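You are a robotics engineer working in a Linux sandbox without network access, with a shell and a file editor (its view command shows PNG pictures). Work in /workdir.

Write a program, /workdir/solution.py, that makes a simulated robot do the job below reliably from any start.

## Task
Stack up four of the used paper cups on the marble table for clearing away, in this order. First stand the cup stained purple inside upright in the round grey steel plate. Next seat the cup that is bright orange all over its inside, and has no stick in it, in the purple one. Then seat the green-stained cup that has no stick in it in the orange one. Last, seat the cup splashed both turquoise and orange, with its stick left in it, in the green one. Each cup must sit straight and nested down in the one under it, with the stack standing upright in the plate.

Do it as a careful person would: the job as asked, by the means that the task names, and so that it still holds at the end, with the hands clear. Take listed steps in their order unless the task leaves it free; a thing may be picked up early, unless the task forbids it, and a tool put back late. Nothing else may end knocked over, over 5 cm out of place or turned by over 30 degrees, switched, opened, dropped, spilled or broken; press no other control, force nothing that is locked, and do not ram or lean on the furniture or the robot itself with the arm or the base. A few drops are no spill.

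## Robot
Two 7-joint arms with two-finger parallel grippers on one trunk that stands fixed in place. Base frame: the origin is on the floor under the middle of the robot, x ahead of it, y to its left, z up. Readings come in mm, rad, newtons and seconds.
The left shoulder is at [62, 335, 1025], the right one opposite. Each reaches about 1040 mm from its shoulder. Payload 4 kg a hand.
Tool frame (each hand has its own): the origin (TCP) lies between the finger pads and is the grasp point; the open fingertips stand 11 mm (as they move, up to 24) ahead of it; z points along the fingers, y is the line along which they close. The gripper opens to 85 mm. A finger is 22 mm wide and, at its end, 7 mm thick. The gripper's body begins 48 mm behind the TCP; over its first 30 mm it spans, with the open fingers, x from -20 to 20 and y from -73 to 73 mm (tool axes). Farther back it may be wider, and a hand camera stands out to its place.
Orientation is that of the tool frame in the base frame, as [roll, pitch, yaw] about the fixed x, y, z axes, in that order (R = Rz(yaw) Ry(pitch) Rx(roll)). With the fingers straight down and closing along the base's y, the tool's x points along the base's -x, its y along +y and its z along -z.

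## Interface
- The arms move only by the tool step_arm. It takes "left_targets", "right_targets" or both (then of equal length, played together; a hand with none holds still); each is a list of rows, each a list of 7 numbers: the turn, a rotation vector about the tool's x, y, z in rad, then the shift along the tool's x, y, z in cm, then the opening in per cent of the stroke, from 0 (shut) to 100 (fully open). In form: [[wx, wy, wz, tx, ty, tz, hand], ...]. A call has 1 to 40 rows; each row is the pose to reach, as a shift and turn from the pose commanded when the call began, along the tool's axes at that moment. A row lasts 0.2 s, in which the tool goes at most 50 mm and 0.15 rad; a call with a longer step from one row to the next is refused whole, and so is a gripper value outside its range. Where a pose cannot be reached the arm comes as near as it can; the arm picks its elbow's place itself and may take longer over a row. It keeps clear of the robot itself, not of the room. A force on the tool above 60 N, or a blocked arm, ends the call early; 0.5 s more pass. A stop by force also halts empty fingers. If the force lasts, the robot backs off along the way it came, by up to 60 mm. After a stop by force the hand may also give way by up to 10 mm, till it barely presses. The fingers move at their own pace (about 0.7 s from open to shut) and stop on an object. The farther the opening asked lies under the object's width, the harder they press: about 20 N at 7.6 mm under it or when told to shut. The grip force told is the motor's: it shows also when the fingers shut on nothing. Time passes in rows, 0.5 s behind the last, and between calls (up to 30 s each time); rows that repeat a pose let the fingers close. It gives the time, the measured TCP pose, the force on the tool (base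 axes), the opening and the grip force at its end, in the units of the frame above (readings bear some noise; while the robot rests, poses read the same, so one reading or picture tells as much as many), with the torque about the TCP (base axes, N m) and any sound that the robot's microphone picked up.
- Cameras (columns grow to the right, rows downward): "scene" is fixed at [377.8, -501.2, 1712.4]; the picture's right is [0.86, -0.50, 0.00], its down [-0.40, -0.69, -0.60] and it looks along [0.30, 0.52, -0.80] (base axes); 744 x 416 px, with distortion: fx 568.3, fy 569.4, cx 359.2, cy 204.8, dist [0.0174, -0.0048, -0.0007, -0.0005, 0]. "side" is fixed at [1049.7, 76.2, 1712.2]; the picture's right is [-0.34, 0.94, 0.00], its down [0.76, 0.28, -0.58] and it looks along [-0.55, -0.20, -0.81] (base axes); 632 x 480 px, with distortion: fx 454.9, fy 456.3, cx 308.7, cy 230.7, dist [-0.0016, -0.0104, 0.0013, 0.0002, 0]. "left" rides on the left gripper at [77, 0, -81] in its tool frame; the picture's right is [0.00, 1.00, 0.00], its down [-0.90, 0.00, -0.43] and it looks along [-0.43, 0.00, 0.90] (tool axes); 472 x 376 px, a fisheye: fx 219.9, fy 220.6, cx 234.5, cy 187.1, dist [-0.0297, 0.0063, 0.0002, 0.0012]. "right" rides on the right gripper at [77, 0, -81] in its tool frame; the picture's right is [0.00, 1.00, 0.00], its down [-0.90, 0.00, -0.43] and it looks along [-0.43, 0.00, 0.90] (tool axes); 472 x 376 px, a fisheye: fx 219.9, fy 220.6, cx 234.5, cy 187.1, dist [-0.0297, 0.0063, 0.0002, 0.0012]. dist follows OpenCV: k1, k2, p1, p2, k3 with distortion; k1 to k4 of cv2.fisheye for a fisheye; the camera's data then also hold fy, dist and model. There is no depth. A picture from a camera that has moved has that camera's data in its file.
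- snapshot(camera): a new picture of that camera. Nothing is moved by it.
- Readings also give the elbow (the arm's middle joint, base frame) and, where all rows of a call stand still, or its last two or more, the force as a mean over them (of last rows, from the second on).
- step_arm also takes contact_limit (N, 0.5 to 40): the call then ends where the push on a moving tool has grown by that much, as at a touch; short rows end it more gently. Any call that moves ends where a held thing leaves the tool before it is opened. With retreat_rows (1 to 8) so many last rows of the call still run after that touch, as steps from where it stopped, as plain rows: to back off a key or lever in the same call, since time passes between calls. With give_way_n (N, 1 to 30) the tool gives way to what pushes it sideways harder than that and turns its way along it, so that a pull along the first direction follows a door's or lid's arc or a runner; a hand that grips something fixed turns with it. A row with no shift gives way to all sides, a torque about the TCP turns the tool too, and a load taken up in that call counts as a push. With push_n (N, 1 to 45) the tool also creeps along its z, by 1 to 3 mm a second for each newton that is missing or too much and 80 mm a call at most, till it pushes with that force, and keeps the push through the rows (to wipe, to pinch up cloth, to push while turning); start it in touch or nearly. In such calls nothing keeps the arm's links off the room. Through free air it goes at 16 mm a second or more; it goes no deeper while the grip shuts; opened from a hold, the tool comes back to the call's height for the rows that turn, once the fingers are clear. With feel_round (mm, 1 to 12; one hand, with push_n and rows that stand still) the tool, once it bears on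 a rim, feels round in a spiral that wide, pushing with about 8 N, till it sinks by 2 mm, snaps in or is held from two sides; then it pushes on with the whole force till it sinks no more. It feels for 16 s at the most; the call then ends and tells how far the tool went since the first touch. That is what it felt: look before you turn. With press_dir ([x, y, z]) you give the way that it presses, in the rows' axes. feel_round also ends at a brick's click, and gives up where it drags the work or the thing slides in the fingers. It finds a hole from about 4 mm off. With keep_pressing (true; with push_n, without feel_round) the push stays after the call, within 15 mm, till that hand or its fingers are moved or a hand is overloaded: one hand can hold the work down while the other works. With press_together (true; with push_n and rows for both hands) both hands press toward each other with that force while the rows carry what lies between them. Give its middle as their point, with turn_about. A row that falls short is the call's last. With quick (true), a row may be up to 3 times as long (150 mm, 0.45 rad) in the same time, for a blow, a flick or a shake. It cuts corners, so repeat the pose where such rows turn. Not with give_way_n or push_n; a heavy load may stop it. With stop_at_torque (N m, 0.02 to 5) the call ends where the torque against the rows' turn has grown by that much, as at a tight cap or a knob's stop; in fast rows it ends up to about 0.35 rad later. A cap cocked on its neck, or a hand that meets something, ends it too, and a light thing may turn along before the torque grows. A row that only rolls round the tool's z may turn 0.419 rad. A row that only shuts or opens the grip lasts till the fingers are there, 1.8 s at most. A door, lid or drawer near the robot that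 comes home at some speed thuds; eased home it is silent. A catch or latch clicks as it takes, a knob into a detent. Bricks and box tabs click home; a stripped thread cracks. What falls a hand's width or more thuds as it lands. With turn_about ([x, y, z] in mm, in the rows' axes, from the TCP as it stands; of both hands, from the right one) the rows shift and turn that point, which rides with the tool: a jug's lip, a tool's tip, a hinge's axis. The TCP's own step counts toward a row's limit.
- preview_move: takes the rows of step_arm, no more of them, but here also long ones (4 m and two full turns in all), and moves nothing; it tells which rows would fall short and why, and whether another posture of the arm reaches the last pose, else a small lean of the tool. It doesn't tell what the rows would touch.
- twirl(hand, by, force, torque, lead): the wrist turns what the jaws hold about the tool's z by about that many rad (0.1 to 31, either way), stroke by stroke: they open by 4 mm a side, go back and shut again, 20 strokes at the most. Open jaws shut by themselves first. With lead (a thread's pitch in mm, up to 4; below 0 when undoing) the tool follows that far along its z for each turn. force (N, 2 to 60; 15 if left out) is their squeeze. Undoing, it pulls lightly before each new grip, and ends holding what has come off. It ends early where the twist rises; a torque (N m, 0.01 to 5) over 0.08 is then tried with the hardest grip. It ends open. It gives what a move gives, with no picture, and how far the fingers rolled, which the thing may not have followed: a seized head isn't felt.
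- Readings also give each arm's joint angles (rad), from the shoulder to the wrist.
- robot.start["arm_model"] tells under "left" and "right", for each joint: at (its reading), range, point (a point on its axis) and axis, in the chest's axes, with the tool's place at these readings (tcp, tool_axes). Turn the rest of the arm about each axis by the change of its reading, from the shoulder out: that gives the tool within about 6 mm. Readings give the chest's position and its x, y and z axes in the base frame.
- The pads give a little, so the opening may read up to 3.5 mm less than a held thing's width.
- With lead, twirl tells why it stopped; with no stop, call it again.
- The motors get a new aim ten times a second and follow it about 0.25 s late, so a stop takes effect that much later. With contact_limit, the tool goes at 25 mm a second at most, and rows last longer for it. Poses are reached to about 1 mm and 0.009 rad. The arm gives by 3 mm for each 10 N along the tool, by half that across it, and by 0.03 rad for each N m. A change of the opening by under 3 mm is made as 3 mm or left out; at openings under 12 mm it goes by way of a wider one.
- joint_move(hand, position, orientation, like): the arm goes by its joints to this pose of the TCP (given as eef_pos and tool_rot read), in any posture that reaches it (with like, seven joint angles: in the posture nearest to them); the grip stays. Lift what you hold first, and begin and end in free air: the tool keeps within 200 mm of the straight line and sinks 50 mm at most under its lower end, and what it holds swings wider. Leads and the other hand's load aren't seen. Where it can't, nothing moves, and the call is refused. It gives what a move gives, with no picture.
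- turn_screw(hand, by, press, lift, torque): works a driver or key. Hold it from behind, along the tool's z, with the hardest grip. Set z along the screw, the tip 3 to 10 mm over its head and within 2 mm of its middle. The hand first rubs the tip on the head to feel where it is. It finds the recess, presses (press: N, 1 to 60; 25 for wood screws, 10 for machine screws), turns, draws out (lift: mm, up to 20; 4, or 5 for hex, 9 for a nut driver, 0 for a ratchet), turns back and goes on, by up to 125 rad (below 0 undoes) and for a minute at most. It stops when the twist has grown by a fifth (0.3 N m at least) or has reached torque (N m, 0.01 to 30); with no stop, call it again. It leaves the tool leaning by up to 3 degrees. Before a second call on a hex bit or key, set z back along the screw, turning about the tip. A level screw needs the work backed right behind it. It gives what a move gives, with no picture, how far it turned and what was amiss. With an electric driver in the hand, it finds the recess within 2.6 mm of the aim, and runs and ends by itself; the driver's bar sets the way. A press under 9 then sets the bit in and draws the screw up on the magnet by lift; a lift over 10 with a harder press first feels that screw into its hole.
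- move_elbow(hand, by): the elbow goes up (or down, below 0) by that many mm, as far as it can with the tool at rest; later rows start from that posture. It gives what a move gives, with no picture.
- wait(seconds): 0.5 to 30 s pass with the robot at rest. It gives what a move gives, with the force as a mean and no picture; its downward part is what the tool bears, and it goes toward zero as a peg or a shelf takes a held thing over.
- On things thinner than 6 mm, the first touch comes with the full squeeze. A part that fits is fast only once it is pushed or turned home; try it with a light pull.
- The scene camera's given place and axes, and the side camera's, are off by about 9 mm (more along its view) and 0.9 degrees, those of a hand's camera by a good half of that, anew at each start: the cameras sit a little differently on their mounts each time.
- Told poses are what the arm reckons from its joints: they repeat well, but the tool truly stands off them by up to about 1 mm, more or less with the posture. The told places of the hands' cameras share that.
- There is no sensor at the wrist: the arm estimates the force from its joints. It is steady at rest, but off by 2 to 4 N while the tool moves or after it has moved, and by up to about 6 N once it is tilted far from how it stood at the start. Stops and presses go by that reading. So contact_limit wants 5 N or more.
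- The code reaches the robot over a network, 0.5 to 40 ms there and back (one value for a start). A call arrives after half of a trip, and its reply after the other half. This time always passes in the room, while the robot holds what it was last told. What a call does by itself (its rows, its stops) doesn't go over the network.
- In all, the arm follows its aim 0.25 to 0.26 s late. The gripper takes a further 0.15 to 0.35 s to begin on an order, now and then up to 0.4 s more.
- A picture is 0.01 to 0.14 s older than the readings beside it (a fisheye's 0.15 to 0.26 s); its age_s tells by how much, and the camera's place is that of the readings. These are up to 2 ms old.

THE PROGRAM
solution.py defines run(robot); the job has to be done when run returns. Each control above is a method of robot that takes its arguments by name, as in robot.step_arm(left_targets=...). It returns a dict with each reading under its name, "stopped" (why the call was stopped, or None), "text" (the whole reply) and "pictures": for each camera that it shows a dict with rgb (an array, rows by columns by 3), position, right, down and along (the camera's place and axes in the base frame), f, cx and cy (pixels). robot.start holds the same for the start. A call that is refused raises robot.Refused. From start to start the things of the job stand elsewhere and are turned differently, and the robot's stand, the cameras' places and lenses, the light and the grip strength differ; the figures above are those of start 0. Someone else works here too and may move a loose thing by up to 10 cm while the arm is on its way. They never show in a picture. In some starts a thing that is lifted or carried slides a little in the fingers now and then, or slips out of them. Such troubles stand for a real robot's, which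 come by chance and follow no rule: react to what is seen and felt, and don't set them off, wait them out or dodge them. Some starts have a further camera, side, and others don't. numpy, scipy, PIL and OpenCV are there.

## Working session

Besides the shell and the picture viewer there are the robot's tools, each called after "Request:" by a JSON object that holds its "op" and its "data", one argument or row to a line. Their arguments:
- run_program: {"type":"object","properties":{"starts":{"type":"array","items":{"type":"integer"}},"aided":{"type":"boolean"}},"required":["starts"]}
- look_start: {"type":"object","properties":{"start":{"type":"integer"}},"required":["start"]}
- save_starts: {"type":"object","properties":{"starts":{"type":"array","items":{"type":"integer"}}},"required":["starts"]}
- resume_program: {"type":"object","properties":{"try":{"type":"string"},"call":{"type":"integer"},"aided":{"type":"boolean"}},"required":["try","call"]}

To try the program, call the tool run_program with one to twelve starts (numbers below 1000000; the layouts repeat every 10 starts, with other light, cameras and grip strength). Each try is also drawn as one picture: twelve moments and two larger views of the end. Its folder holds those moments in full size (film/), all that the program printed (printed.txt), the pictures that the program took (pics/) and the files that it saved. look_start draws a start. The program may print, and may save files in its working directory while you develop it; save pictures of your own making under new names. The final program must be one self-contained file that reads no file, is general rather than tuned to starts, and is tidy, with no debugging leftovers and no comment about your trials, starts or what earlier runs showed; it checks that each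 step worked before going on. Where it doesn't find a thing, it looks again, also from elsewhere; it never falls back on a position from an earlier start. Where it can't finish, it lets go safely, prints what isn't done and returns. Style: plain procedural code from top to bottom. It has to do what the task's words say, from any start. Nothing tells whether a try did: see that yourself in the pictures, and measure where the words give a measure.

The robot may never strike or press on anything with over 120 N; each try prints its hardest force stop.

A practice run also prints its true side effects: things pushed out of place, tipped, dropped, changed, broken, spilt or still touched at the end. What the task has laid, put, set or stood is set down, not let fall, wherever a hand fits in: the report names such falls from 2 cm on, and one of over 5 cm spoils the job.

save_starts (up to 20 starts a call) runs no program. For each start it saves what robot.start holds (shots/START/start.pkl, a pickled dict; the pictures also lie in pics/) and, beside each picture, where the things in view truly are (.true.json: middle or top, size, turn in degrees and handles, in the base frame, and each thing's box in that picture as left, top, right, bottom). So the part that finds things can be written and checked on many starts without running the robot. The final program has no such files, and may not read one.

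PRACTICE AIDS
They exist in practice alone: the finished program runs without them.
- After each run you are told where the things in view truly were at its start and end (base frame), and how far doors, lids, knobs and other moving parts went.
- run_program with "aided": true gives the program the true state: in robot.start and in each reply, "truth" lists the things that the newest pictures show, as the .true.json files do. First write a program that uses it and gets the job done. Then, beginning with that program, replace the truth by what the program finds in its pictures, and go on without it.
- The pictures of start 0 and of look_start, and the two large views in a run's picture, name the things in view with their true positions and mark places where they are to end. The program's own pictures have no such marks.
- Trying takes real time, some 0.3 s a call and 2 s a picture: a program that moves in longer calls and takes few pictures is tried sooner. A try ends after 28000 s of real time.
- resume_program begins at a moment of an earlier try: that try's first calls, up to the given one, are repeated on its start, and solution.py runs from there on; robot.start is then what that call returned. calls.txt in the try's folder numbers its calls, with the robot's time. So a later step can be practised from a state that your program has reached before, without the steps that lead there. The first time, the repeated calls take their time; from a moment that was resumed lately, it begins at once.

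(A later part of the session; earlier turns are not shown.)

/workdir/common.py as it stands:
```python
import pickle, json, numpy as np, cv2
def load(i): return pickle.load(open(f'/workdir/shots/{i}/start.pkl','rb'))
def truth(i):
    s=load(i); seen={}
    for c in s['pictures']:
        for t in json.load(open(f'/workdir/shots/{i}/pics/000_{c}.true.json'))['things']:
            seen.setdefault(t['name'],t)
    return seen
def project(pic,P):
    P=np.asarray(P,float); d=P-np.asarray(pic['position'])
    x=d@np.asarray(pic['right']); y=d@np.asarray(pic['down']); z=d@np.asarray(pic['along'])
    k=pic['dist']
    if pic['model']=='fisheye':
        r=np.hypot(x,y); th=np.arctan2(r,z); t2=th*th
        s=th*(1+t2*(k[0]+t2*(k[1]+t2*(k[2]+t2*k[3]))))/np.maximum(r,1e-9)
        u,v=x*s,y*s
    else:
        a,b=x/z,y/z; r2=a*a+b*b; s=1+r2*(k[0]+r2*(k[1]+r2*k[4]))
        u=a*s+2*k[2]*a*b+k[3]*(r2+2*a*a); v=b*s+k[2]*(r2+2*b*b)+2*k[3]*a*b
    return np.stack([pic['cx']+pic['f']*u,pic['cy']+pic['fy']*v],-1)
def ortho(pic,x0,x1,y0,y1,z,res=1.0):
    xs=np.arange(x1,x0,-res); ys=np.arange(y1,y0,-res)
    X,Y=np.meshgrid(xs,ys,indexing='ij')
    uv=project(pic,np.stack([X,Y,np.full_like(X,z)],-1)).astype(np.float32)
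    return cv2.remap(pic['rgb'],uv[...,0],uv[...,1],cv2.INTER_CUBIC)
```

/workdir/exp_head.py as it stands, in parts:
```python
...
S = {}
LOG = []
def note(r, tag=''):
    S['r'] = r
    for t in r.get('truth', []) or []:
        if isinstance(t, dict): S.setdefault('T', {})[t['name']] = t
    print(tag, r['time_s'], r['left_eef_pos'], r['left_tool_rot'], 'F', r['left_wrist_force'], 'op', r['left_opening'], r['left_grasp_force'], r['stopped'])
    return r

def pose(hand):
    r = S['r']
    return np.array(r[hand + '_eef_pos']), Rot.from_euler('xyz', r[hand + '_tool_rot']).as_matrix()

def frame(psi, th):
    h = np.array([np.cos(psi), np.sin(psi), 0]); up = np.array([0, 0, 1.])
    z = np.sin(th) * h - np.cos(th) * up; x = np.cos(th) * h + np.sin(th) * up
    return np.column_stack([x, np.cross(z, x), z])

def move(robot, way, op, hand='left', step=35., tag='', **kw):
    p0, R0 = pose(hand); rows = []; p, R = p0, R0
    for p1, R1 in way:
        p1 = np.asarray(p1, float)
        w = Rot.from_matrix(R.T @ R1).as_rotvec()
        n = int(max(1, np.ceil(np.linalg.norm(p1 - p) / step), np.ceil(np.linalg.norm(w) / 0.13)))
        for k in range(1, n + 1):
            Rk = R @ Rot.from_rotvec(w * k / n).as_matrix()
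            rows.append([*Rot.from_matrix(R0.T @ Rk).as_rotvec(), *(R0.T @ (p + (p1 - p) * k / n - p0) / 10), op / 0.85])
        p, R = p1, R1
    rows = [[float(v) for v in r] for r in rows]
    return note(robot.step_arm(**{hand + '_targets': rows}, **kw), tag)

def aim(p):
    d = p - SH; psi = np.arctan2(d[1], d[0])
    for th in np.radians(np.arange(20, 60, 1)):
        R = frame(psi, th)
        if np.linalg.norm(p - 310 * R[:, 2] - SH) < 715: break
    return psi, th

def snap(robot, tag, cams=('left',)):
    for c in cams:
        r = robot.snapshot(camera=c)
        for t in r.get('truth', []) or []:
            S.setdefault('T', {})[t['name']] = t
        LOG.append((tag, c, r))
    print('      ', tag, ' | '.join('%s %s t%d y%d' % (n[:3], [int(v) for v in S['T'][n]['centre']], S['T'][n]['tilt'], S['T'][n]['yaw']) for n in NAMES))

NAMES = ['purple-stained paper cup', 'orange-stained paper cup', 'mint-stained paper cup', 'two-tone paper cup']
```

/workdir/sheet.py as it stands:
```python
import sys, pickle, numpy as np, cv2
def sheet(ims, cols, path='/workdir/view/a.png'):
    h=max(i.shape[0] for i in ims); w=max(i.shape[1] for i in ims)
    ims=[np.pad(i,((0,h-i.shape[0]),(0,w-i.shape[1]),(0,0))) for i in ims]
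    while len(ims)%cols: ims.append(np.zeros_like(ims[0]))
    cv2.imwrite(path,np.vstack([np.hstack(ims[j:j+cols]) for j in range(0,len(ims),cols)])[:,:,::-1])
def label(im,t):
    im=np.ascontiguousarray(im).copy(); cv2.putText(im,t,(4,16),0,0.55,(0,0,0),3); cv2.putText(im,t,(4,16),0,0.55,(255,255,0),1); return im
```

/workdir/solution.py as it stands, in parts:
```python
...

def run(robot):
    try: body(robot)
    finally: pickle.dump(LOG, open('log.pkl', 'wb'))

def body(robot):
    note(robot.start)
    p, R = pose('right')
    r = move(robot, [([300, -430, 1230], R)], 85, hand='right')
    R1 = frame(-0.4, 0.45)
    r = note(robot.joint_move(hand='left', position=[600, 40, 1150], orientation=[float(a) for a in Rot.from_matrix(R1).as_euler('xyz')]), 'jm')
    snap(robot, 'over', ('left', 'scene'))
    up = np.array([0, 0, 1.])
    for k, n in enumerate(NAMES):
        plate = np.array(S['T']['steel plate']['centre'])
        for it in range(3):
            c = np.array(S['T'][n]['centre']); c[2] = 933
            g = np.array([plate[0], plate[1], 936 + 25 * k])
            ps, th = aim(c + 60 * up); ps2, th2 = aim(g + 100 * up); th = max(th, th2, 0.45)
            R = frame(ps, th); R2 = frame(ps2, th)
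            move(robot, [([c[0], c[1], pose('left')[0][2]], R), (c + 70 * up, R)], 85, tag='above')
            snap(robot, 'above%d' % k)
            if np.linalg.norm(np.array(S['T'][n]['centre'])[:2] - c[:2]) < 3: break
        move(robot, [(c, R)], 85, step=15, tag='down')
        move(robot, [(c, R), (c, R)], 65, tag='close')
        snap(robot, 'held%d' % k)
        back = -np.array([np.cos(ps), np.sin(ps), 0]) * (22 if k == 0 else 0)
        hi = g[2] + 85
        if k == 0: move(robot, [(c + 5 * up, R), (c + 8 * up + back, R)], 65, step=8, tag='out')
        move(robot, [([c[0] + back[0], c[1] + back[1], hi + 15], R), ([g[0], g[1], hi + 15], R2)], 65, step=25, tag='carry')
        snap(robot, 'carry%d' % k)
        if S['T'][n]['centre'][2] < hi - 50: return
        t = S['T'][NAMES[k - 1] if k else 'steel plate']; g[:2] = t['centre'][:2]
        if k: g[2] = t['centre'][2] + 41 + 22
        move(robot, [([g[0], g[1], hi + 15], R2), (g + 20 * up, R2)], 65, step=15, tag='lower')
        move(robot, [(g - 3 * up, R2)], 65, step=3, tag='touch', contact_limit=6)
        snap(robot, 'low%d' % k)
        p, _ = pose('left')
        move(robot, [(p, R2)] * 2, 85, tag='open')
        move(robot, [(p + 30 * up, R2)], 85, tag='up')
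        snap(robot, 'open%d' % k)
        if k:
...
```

```bash
cd /workdir && grep -E "^ +(held|carry|low|open|press._30|up)" runs/003_start1/printed.txt | cut -c7-150 | head -18; echo; cut -c1-170 runs/003_start3/printed.txt | sed -n '5,62p' | grep -v -E "^(shape|up |open )" | sed 's/the force on the tool.*/F/' | head -40
```

```text
 held0 pur [744, 17, 892] t0 y-90 | ora [543, -146, 892] t0 y88 | min [625, -35, 892] t0 y-160 | two [520, 60, 892] t0 y-90
 carry0 pur [698, 211, 993] t1 y-76 | ora [543, -146, 892] t0 y88 | min [625, -35, 892] t0 y-160 | two [520, 60, 892] t0 y-90
 low0 pur [700, 214, 896] t3 y-76 | ora [543, -146, 892] t0 y88 | min [625, -35, 892] t0 y-160 | two [520, 60, 892] t0 y-90
 open0 pur [700, 215, 895] t0 y-75 | ora [543, -146, 892] t0 y88 | min [625, -35, 892] t0 y-160 | two [520, 60, 892] t0 y-90
 up0 pur [700, 215, 895] t0 y-75 | ora [543, -146, 892] t0 y88 | min [625, -35, 892] t0 y-160 | two [520, 60, 892] t0 y-90
 held1 pur [700, 215, 895] t0 y-75 | ora [542, -147, 892] t0 y88 | min [625, -35, 892] t0 y-160 | two [520, 60, 892] t0 y-90
 carry1 pur [700, 215, 895] t0 y-75 | ora [698, 210, 1016] t1 y122 | min [625, -35, 892] t0 y-160 | two [520, 60, 892] t0 y-90
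 low1 pur [701, 214, 895] t0 y-75 | ora [700, 215, 916] t1 y124 | min [625, -35, 892] t0 y-160 | two [520, 60, 892] t0 y-90
 open1 pur [701, 214, 895] t0 y-75 | ora [700, 214, 916] t0 y124 | min [625, -35, 892] t0 y-160 | two [520, 60, 892] t0 y-90
 press1_30 pur [704, 220, 896] t4 y-74 | ora [704, 221, 915] t5 y124 | min [625, -35, 892] t0 y-160 | two [520, 60, 892] t0 y-90
 up1 pur [702, 218, 895] t0 y-75 | ora [701, 218, 914] t0 y123 | min [625, -35, 892] t0 y-160 | two [520, 60, 892] t0 y-90
 held2 pur [702, 218, 895] t0 y-75 | ora [701, 218, 914] t0 y123 | min [626, -36, 892] t0 y-160 | two [520, 60, 892] t0 y-90
 carry2 pur [702, 218, 895] t0 y-75 | ora [701, 218, 914] t0 y123 | min [698, 209, 1040] t1 y-137 | two [520, 60, 892] t0 y-90
 low2 pur [702, 218, 895] t0 y-75 | ora [701, 218, 915] t0 y123 | min [702, 218, 944] t0 y-137 | two [520, 60, 892] t0 y-90
 open2 pur [702, 218, 895] t0 y-75 | ora [701, 218, 915] t0 y123 | min [702, 218, 944] t0 y-137 | two [520, 60, 892] t0 y-90
 press2_30 pur [706, 223, 895] t3 y-73 | ora [706, 224, 916] t3 y125 | min [707, 224, 944] t4 y-134 | two [520, 60, 892] t0 y-90
 up2 pur [705, 221, 895] t0 y-73 | ora [705, 221, 916] t0 y124 | min [705, 221, 944] t1 y-135 | two [520, 60, 892] t0 y-90
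 held3 pur [705, 221, 895] t0 y-73 | ora [705, 221, 916] t0 y124 | min [705, 221, 944] t1 y-135 | two [520, 59, 892] t0 y-90

above 13.0 [743.2, 17.6, 1004.0] [3.142, -0.45, -0.437] F [0.5, -0.2, 0.5] op 85.2 0.1 None
       above0 pur [743, 17, 892] t0 y-90 | ora [587, -245, 892] t0 y164 | min [623, -47, 892] t0 y-1 | two [520, 60, 892] t0 y-90
down 14.5 [742.7, 17.8, 932.1] [-3.142, -0.448, -0.435] F [1.4, 0.7, -0.7] op 85.2 0.1 None
close 15.9 [743.1, 17.0, 932.9] [-3.142, -0.448, -0.435] F [0.7, -0.2, -0.6] op 70.5 11.8 None
       held0 pur [745, 17, 892] t0 y-89 | ora [587, -245, 892] t0 y164 | min [623, -47, 892] t0 y-1 | two [520, 60, 892] t0 y-90
out 17.4 [722.9, 25.8, 941.4] [-3.138, -0.452, -0.441] F [1.1, -0.3, -0.7] op 70.5 12.4 None
carry 21.1 [527.7, 226.4, 1035.8] [3.14, -0.451, -0.23] F [1.2, -0.9, -1.4] op 70.5 11.7 None
       carry0 pur [529, 226, 994] t0 y-77 | ora [587, -245, 892] t0 y164 | min [623, -47, 892] t0 y-1 | two [520, 60, 892] t0 y-90
lower 23.1 [528.2, 226.5, 956.2] [3.14, -0.451, -0.229] F [-0.2, -0.3, -0.6] op 70.5 12.1 None
touch 25.5 [528.8, 226.1, 936.1] [3.141, -0.448, -0.23] F [-0.6, -1.1, 0.7] op 70.5 12.0 stopped in row 8 (left hand): F
       low0 pur [530, 226, 895] t0 y-77 | ora [587, -245, 892] t0 y164 | min [623, -47, 892] t0 y-1 | two [520, 60, 892] t0 y-90
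       open0 pur [530, 226, 895] t0 y-77 | ora [587, -245, 892] t0 y164 | min [623, -47, 892] t0 y-1 | two [520, 60, 892] t0 y-90
       up0 pur [530, 226, 895] t0 y-77 | ora [587, -245, 892] t0 y164 | min [623, -47, 892] t0 y-1 | two [520, 60, 892] t0 y-90
above 31.9 [588.5, -245.4, 1002.1] [-3.136, -0.445, -0.838] F [0.2, -0.1, 0.7] op 85.2 0.0 None
       above1 pur [530, 226, 895] t0 y-77 | ora [587, -245, 892] t0 y164 | min [623, -47, 892] t0 y-1 | two [520, 60, 892] t0 y-90
down 33.5 [586.8, -244.9, 931.7] [-3.142, -0.45, -0.832] F [0.1, -0.2, 0.9] op 85.2 0.0 None
close 34.9 [586.7, -244.9, 934.1] [-3.142, -0.452, -0.832] F [0.0, -0.1, -0.6] op 71.2 12.2 None
       held1 pur [530, 226, 895] t0 y-77 | ora [587, -245, 892] t0 y164 | min [623, -47, 892] t0 y-1 | two [520, 60, 892] t0 y-90
carry 40.4 [529.3, 226.6, 1059.2] [3.14, -0.452, -0.232] F [0.0, -0.7, -2.2] op 71.2 13.1 None
       carry1 pur [530, 226, 895] t0 y-77 | ora [530, 226, 1016] t0 y-162 | min [623, -47, 892] t0 y-1 | two [520, 60, 892] t0 y-90
lower 42.3 [531.0, 225.8, 978.5] [3.141, -0.452, -0.234] F [-0.1, -0.8, -0.7] op 71.2 12.3 None
touch 44.6 [529.8, 226.1, 961.0] [3.141, -0.456, -0.225] F [0.8, 0.4, -1.3] op 71.2 12.1 stopped in row 8 (left hand): F
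       low1 pur [531, 225, 895] t0 y-76 | ora [530, 226, 919] t0 y-162 | min [623, -47, 892] t0 y-1 | two [520, 60, 892] t0 y-90
       open1 pur [531, 226, 895] t0 y-76 | ora [530, 226, 918] t0 y-163 | min [623, -47, 892] t0 y-1 | two [520, 60, 892] t0 y-90
press 50.1 [530.1, 226.3, 981.0] [-3.136, -0.45, -0.231] F [0.1, -0.7, 2.0] op 60.5 0.1 stopped in row 9 (left hand): F
       press1_8 pur [531, 227, 895] t0 y-76 | ora [531, 226, 918] t0 y-163 | min [623, -47, 892] t0 y-1 | two [520, 60, 892] t0 y-90
press 54.3 [531.2, 226.5, 979.5] [3.141, -0.449, -0.236] F [-1.1, -0.3, 2.6] op 60.5 0.0 stopped in row 13 (left hand): F
       press1_16 pur [532, 226, 895] t0 y-76 | ora [532, 226, 917] t0 y-165 | min [623, -47, 892] t0 y-1 | two [520, 60, 892] t0 y-90
press 59.5 [533.3, 225.0, 970.3] [3.129, -0.471, -0.221] F [-2.5, -0.6, 26.8] op 65.3 8.5 None
       press1_30 pur [533, 224, 894] t0 y-75 | ora [533, 224, 916] t0 y-164 | min [623, -47, 892] t0 y-1 | two [520, 60, 892] t0 y-90
       up1 pur [529, 227, 944] t1 y-75 | ora [528, 227, 966] t1 y-165 | min [623, -47, 892] t0 y-1 | two [520, 60, 892] t0 y-90
above 63.6 [622.6, -47.7, 1002.1] [-3.142, -0.449, -0.6] F [-1.0, -0.1, -0.8] op 85.2 0.0 None
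       above2 pur [596, 82, 881] t83 y-142 | ora [607, 62, 883] t83 y-156 | min [623, -47, 892] t0 y-1 | two [520, 60, 892] t0 y-90
down 65.1 [623.1, -46.7, 932.5] [-3.142, -0.447, -0.599] F [0.1, -0.7, -0.8] op 85.2 0.0 None
close 66.5 [623.0, -46.5, 933.2] [-3.141, -0.447, -0.59] F [-0.1, -0.3, -0.8] op 72.4 15.3 None
       held2 pur [580, 72, 881] t83 y-115 | ora [589, 52, 883] t83 y-154 | min [624, -46, 892] t0 y0 | two [520, 60, 892] t0 y-90
carry 71.1 [528.9, 225.8, 1085.6] [3.142, -0.449, -0.237] F [-0.2, -1.2, -1.6] op 72.4 12.5 None
       carry2 pur [580, 72, 881] t83 y-115 | ora [589, 52, 883] t83 y-154 | min [529, 227, 1044] t1 y17 | two [520, 60, 892] t0 y-90
lower 75.8 [591.0, 52.2, 972.1] [3.133, -0.458, -0.224] F [-1.2, 0.7, 7.4] op 71.2 9.8 None
touch 77.0 [590.5, 51.7, 971.7] [3.133, -0.452, -0.225] F [-0.8, 0.5, 1.3] op 71.6 10.4 stopped in row 3 (left hand): F
```

Request:
{"op": "save_starts", "data": {
  "starts": [100,211,322,433,544,655,766,877,988,1099,2000,3111,4222,5333,6444,7555,8666,9777,10888,11999]
}}

```text
shots/100: start.pkl, pics/000_scene.true.json, pics/000_right.true.json, pics/000_left.true.json, pics/000_side.true.json
shots/211: start.pkl, pics/000_scene.true.json, pics/000_right.true.json, pics/000_left.true.json, pics/000_side.true.json
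shots/322: start.pkl, pics/000_scene.true.json, pics/000_right.true.json, pics/000_left.true.json, pics/000_side.true.json
shots/433: start.pkl, pics/000_scene.true.json, pics/000_right.true.json, pics/000_left.true.json, pics/000_side.true.json
shots/544: start.pkl, pics/000_scene.true.json, pics/000_right.true.json, pics/000_left.true.json, pics/000_side.true.json
shots/655: start.pkl, pics/000_scene.true.json, pics/000_right.true.json, pics/000_left.true.json, pics/000_side.true.json
shots/766: start.pkl, pics/000_scene.true.json, pics/000_right.true.json, pics/000_left.true.json, pics/000_side.true.json
shots/877: start.pkl, pics/000_scene.true.json, pics/000_right.true.json, pics/000_left.true.json, pics/000_side.true.json
shots/988: start.pkl, pics/000_scene.true.json, pics/000_right.true.json, pics/000_left.true.json, pics/000_side.true.json
shots/1099: start.pkl, pics/000_scene.true.json, pics/000_right.true.json, pics/000_left.true.json, pics/000_side.true.json
shots/2000: start.pkl, pics/000_scene.true.json, pics/000_right.true.json, pics/000_left.true.json, pics/000_side.true.json
shots/3111: start.pkl, pics/000_scene.true.json, pics/000_right.true.json, pics/000_left.true.json, pics/000_side.true.json
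shots/4222: start.pkl, pics/000_scene.true.json, pics/000_right.true.json, pics/000_left.true.json, pics/000_side.true.json
shots/5333: start.pkl, pics/000_scene.true.json, pics/000_right.true.json, pics/000_left.true.json, pics/000_side.true.json
shots/6444: start.pkl, pics/000_scene.true.json, pics/000_right.true.json, pics/000_left.true.json, pics/000_side.true.json
shots/7555: start.pkl, pics/000_scene.true.json, pics/000_right.true.json, pics/000_left.true.json, pics/000_side.true.json
shots/8666: start.pkl, pics/000_scene.true.json, pics/000_right.true.json, pics/000_left.true.json, pics/000_side.true.json
shots/9777: start.pkl, pics/000_scene.true.json, pics/000_right.true.json, pics/000_left.true.json, pics/000_side.true.json
shots/10888: start.pkl, pics/000_scene.true.json, pics/000_right.true.json, pics/000_left.true.json, pics/000_side.true.json
shots/11999: start.pkl, pics/000_scene.true.json, pics/000_right.true.json, pics/000_left.true.json, pics/000_side.true.json
```

```bash
cd /workdir && python3 -c "
from common import *
import os
from scipy.spatial.transform import Rotation as Rot
ids=sorted(int(d) for d in os.listdir('shots'))
for i in ids[::2]:
    s=load(i); out=[]
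    for h in ('left',):
        p=s['pictures'][h]; T=np.array(s[h+'_eef_pos']); R=Rot.from_euler('xyz',s[h+'_tool_rot']).as_matrix()
        out.append((np.round(R.T@(p['position']-T),1).tolist(), np.round(R.T@p['along'],3).tolist(), p['f'],p['cx'],p['cy'],p['model'],p['rgb'].shape[:2]))
    t=truth(i)
    print(i,len(s['pictures']),out,t['steel plate']['centre'])
print([ (i,list(load(i)['pictures'])) for i in ids if len(load(i)['pictures'])<4])
from sheet import *
sheet([label(load(i)['pictures']['left']['rgb'][190:],str(i)) for i in ids[::3][:12]],3)
"
```

```text
0 4 [([76.8, 0.8, -82.1], [-0.43, 0.001, 0.903], 219.9, 234.5, 187.1, 'fisheye', (376, 472))] [793.0, 78.0, 861.0]
2 4 [([75.9, 0.9, -82.2], [-0.429, 0.001, 0.903], 219.9, 234.5, 187.1, 'fisheye', (376, 472))] [552.0, 270.0, 860.0]
4 4 [([78.2, -0.6, -82.0], [-0.431, -0.0, 0.903], 219.9, 234.5, 187.1, 'fisheye', (376, 472))] [712.0, 78.0, 860.0]
6 4 [([77.3, -0.9, -82.0], [-0.43, 0.001, 0.903], 219.9, 234.5, 187.1, 'fisheye', (376, 472))] [710.0, 173.0, 860.0]
8 4 [([77.0, 0.8, -81.8], [-0.431, 0.001, 0.902], 219.9, 234.5, 187.1, 'fisheye', (376, 472))] [738.0, 233.0, 860.0]
10 4 [([76.6, -0.9, -81.8], [-0.429, 0.002, 0.903], 219.9, 234.5, 187.1, 'fisheye', (376, 472))] [793.0, 78.0, 861.0]
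12 4 [([76.5, 0.5, -81.7], [-0.43, -0.001, 0.903], 219.9, 234.5, 187.1, 'fisheye', (376, 472))] [552.0, 270.0, 860.0]
14 4 [([77.6, 0.5, -81.8], [-0.431, 0.0, 0.903], 219.9, 234.5, 187.1, 'fisheye', (376, 472))] [712.0, 78.0, 860.0]
16 4 [([75.9, -0.8, -82.1], [-0.43, 0.001, 0.903], 219.9, 234.5, 187.1, 'fisheye', (376, 472))] [710.0, 173.0, 860.0]
18 4 [([77.5, 0.7, -81.8], [-0.431, -0.001, 0.902], 219.9, 234.5, 187.1, 'fisheye', (376, 472))] [738.0, 233.0, 860.0]
100 4 [([77.7, 0.4, -81.9], [-0.431, -0.001, 0.902], 219.9, 234.5, 187.1, 'fisheye', (376, 472))] [793.0, 78.0, 861.0]
322 4 [([76.5, -0.5, -82.0], [-0.431, 0.001, 0.902], 219.9, 234.5, 187.1, 'fisheye', (376, 472))] [552.0, 270.0, 860.0]
544 4 [([77.0, 1.3, -82.2], [-0.432, 0.002, 0.902], 219.9, 234.5, 187.1, 'fisheye', (376, 472))] [712.0, 78.0, 860.0]
766 4 [([77.5, 0.6, -82.0], [-0.43, 0.002, 0.903], 219.9, 234.5, 187.1, 'fisheye', (376, 472))] [710.0, 173.0, 860.0]
988 4 [([77.3, 0.2, -82.1], [-0.431, -0.001, 0.903], 219.9, 234.5, 187.1, 'fisheye', (376, 472))] [738.0, 233.0, 860.0]
2000 4 [([77.9, -0.3, -81.9], [-0.431, 0.001, 0.902], 219.9, 234.5, 187.1, 'fisheye', (376, 472))] [793.0, 78.0, 861.0]
4222 4 [([77.5, 0.1, -82.0], [-0.432, -0.0, 0.902], 219.9, 234.5, 187.1, 'fisheye', (376, 472))] [552.0, 270.0, 860.0]
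6444 4 [([76.6, -0.8, -81.8], [-0.431, -0.001, 0.902], 219.9, 234.5, 187.1, 'fisheye', (376, 472))] [712.0, 78.0, 860.0]
8666 4 [([76.1, 0.3, -81.9], [-0.43, 0.0, 0.903], 219.9, 234.5, 187.1, 'fisheye', (376, 472))] [710.0, 173.0, 860.0]
10888 4 [([76.0, -0.1, -82.2], [-0.429, 0.001, 0.903], 219.9, 234.5, 187.1, 'fisheye', (376, 472))] [738.0, 233.0, 860.0]
[]
```

View /workdir/view/a.png

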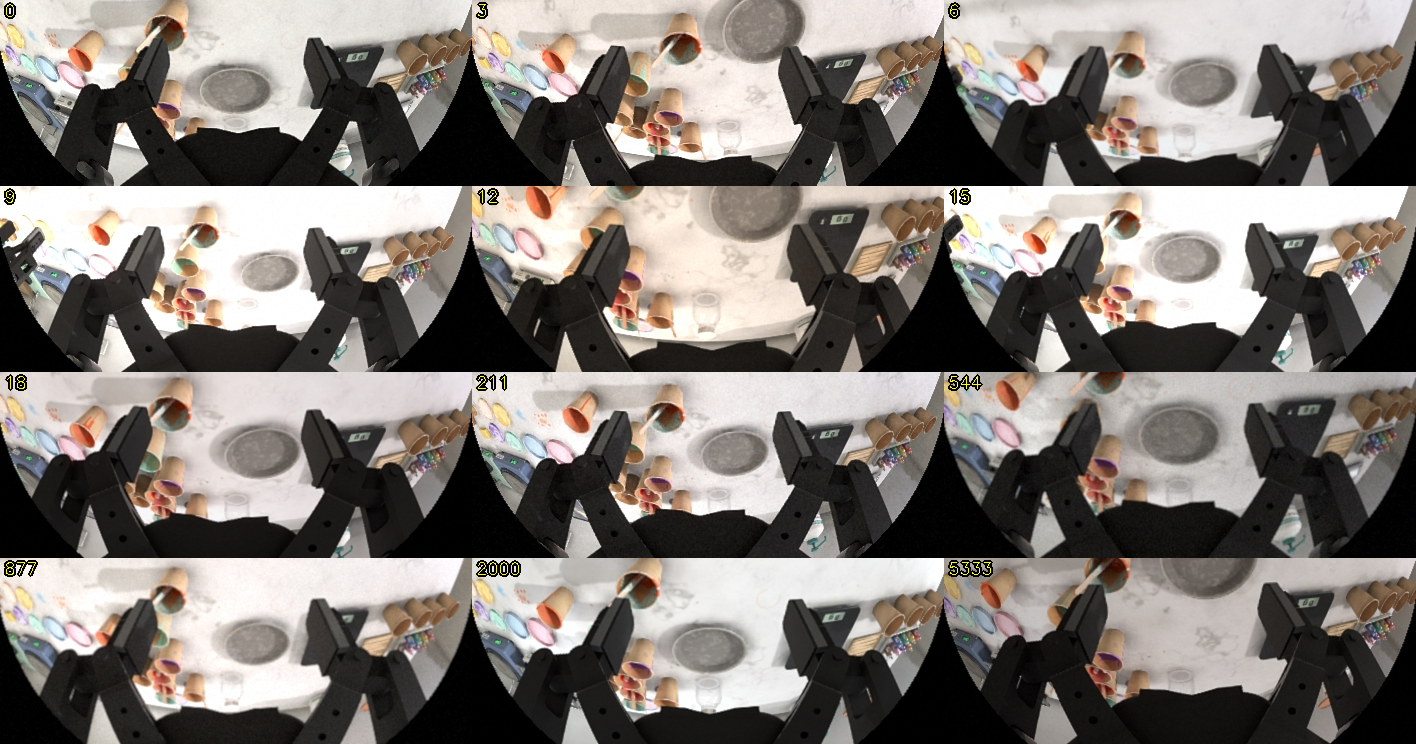

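```bash
cd /workdir && python3 - <<'EOF'
head=open('exp_head.py').read()
head=head.replace("LOG.append((tag, c, r))","LOG.append((tag, c, r, {k: v for k, v in S['r'].items() if k != 'pictures'}, dict(S['T'])))")
head=head.replace("""    p0, R0 = pose(hand); rows""","""    way = list(way) + [way[-1]] * kw.pop('rest', 0)
    p0, R0 = pose(hand); rows""")
open('exp_head.py','w').write(head)
open('solution.py','w').write(head+'''
def run(robot):
    try: body(robot)
    finally:
        pickle.dump(LOG, open('log.pkl', 'wb'))
        print('\\n' * 1500)

def body(robot):
    note(robot.start)
    p, R = pose('right')
    r = move(robot, [([300, -430, 1230], R)], 85, hand='right')
    R1 = frame(-0.4, 0.45)
    r = note(robot.joint_move(hand='left', position=[600, 60, 1150], orientation=[float(a) for a in Rot.from_matrix(R1).as_euler('xyz')]), 'jm')
    snap(robot, 'over', ('left', 'scene', 'side'))
    up = np.array([0, 0, 1.]); G = 63
    for k, n in enumerate(NAMES):
      for attempt in range(3):
        plate = np.array(S['T']['steel plate']['centre'])
        for it in range(3):
            c = np.array(S['T'][n]['centre']); c[2] = 935
            g = np.array([plate[0], plate[1], 938 + 25 * k])
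            ps, th = aim(c + 60 * up); ps2, th2 = aim(g + 100 * up); th = max(th, th2, 0.45)
            R = frame(ps, th); R2 = frame(ps2, th)
            move(robot, [([c[0], c[1], max(pose('left')[0][2], 1000)], R), (c + 70 * up, R)], 85, tag='above', rest=2)
            snap(robot, 'above%d' % k)
            if S['T'][n]['tilt'] > 20 or S['T'][n]['centre'][2] > 900:
                for j, d in enumerate(([0, 0, 150], [-80, 40, 150], [-40, -60, 100])):
                    move(robot, [(c + d, R)], 85, tag='fallen', rest=2)
                    snap(robot, 'fallen%d_%d' % (k, j), ('left', 'scene', 'side') if j == 1 else ('left',))
                return
            if np.linalg.norm(np.array(S['T'][n]['centre'])[:2] - c[:2]) < 3: break
            print('EVENT moved', n, c, S['T'][n]['centre'])
        move(robot, [(c, R)], 85, step=15, tag='down', rest=2)
        snap(robot, 'down%d' % k)
        move(robot, [(c, R), (c, R)], G, tag='close')
        snap(robot, 'held%d' % k)
        back = -np.array([np.cos(ps), np.sin(ps), 0]) * (22 if k == 0 else 0)
        hi = g[2] + 85
        h2 = np.array([np.cos(ps2), np.sin(ps2), 0])
        ok = True
        legs = [('lift', [(c + 5 * up, R), (c + 8 * up + back, R), ([c[0] + back[0], c[1] + back[1], hi + 15], R)]),
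                ('before', [(np.array([g[0], g[1], hi + 15]) - 90 * h2, R2)])]
        for tag, way in legs:
            r = move(robot, way, G, step=25, tag=tag, rest=2)
            snap(robot, '%s%d' % (tag, k), ('left', 'scene') if tag == 'before' else ('left',))
            if r['stopped'] or r['left_grasp_force'] < 2: ok = False; break
        if ok:
            t = S['T'][NAMES[k - 1] if k else 'steel plate']
            if np.linalg.norm(g[:2] - t['centre'][:2]) > 15: print('EVENT goal moved', g, t['centre'])
            g[:2] = t['centre'][:2]
            if k: g[2] = t['centre'][2] + 41 + 24
            r = move(robot, [([g[0], g[1], hi + 15], R2)], G, step=25, tag='carry', rest=2)
            snap(robot, 'carry%d' % k)
            if r['stopped'] or r['left_grasp_force'] < 2: ok = False
        if not ok:
            print('EVENT lost', n, r['text'].split('chest')[0][-200:], r['text'][-200:])
            robot.wait(seconds=2)
            snap(robot, 'lost%d' % k, ('left', 'scene', 'side'))
            continue
        move(robot, [(g + 20 * up, R2)], G, step=15, tag='lower')
        move(robot, [(g - 3 * up, R2)], G, step=3, tag='touch', contact_limit=8)
        snap(robot, 'low%d' % k)
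        p, _ = pose('left')
        move(robot, [(p, R2)] * 2, 85, tag='open')
        move(robot, [(p + 70 * up, R2)], 85, step=20, tag='up', rest=2)
        snap(robot, 'up%d' % k, ('left', 'scene'))
        break
''')
EOF
```

```text
(no output)
```

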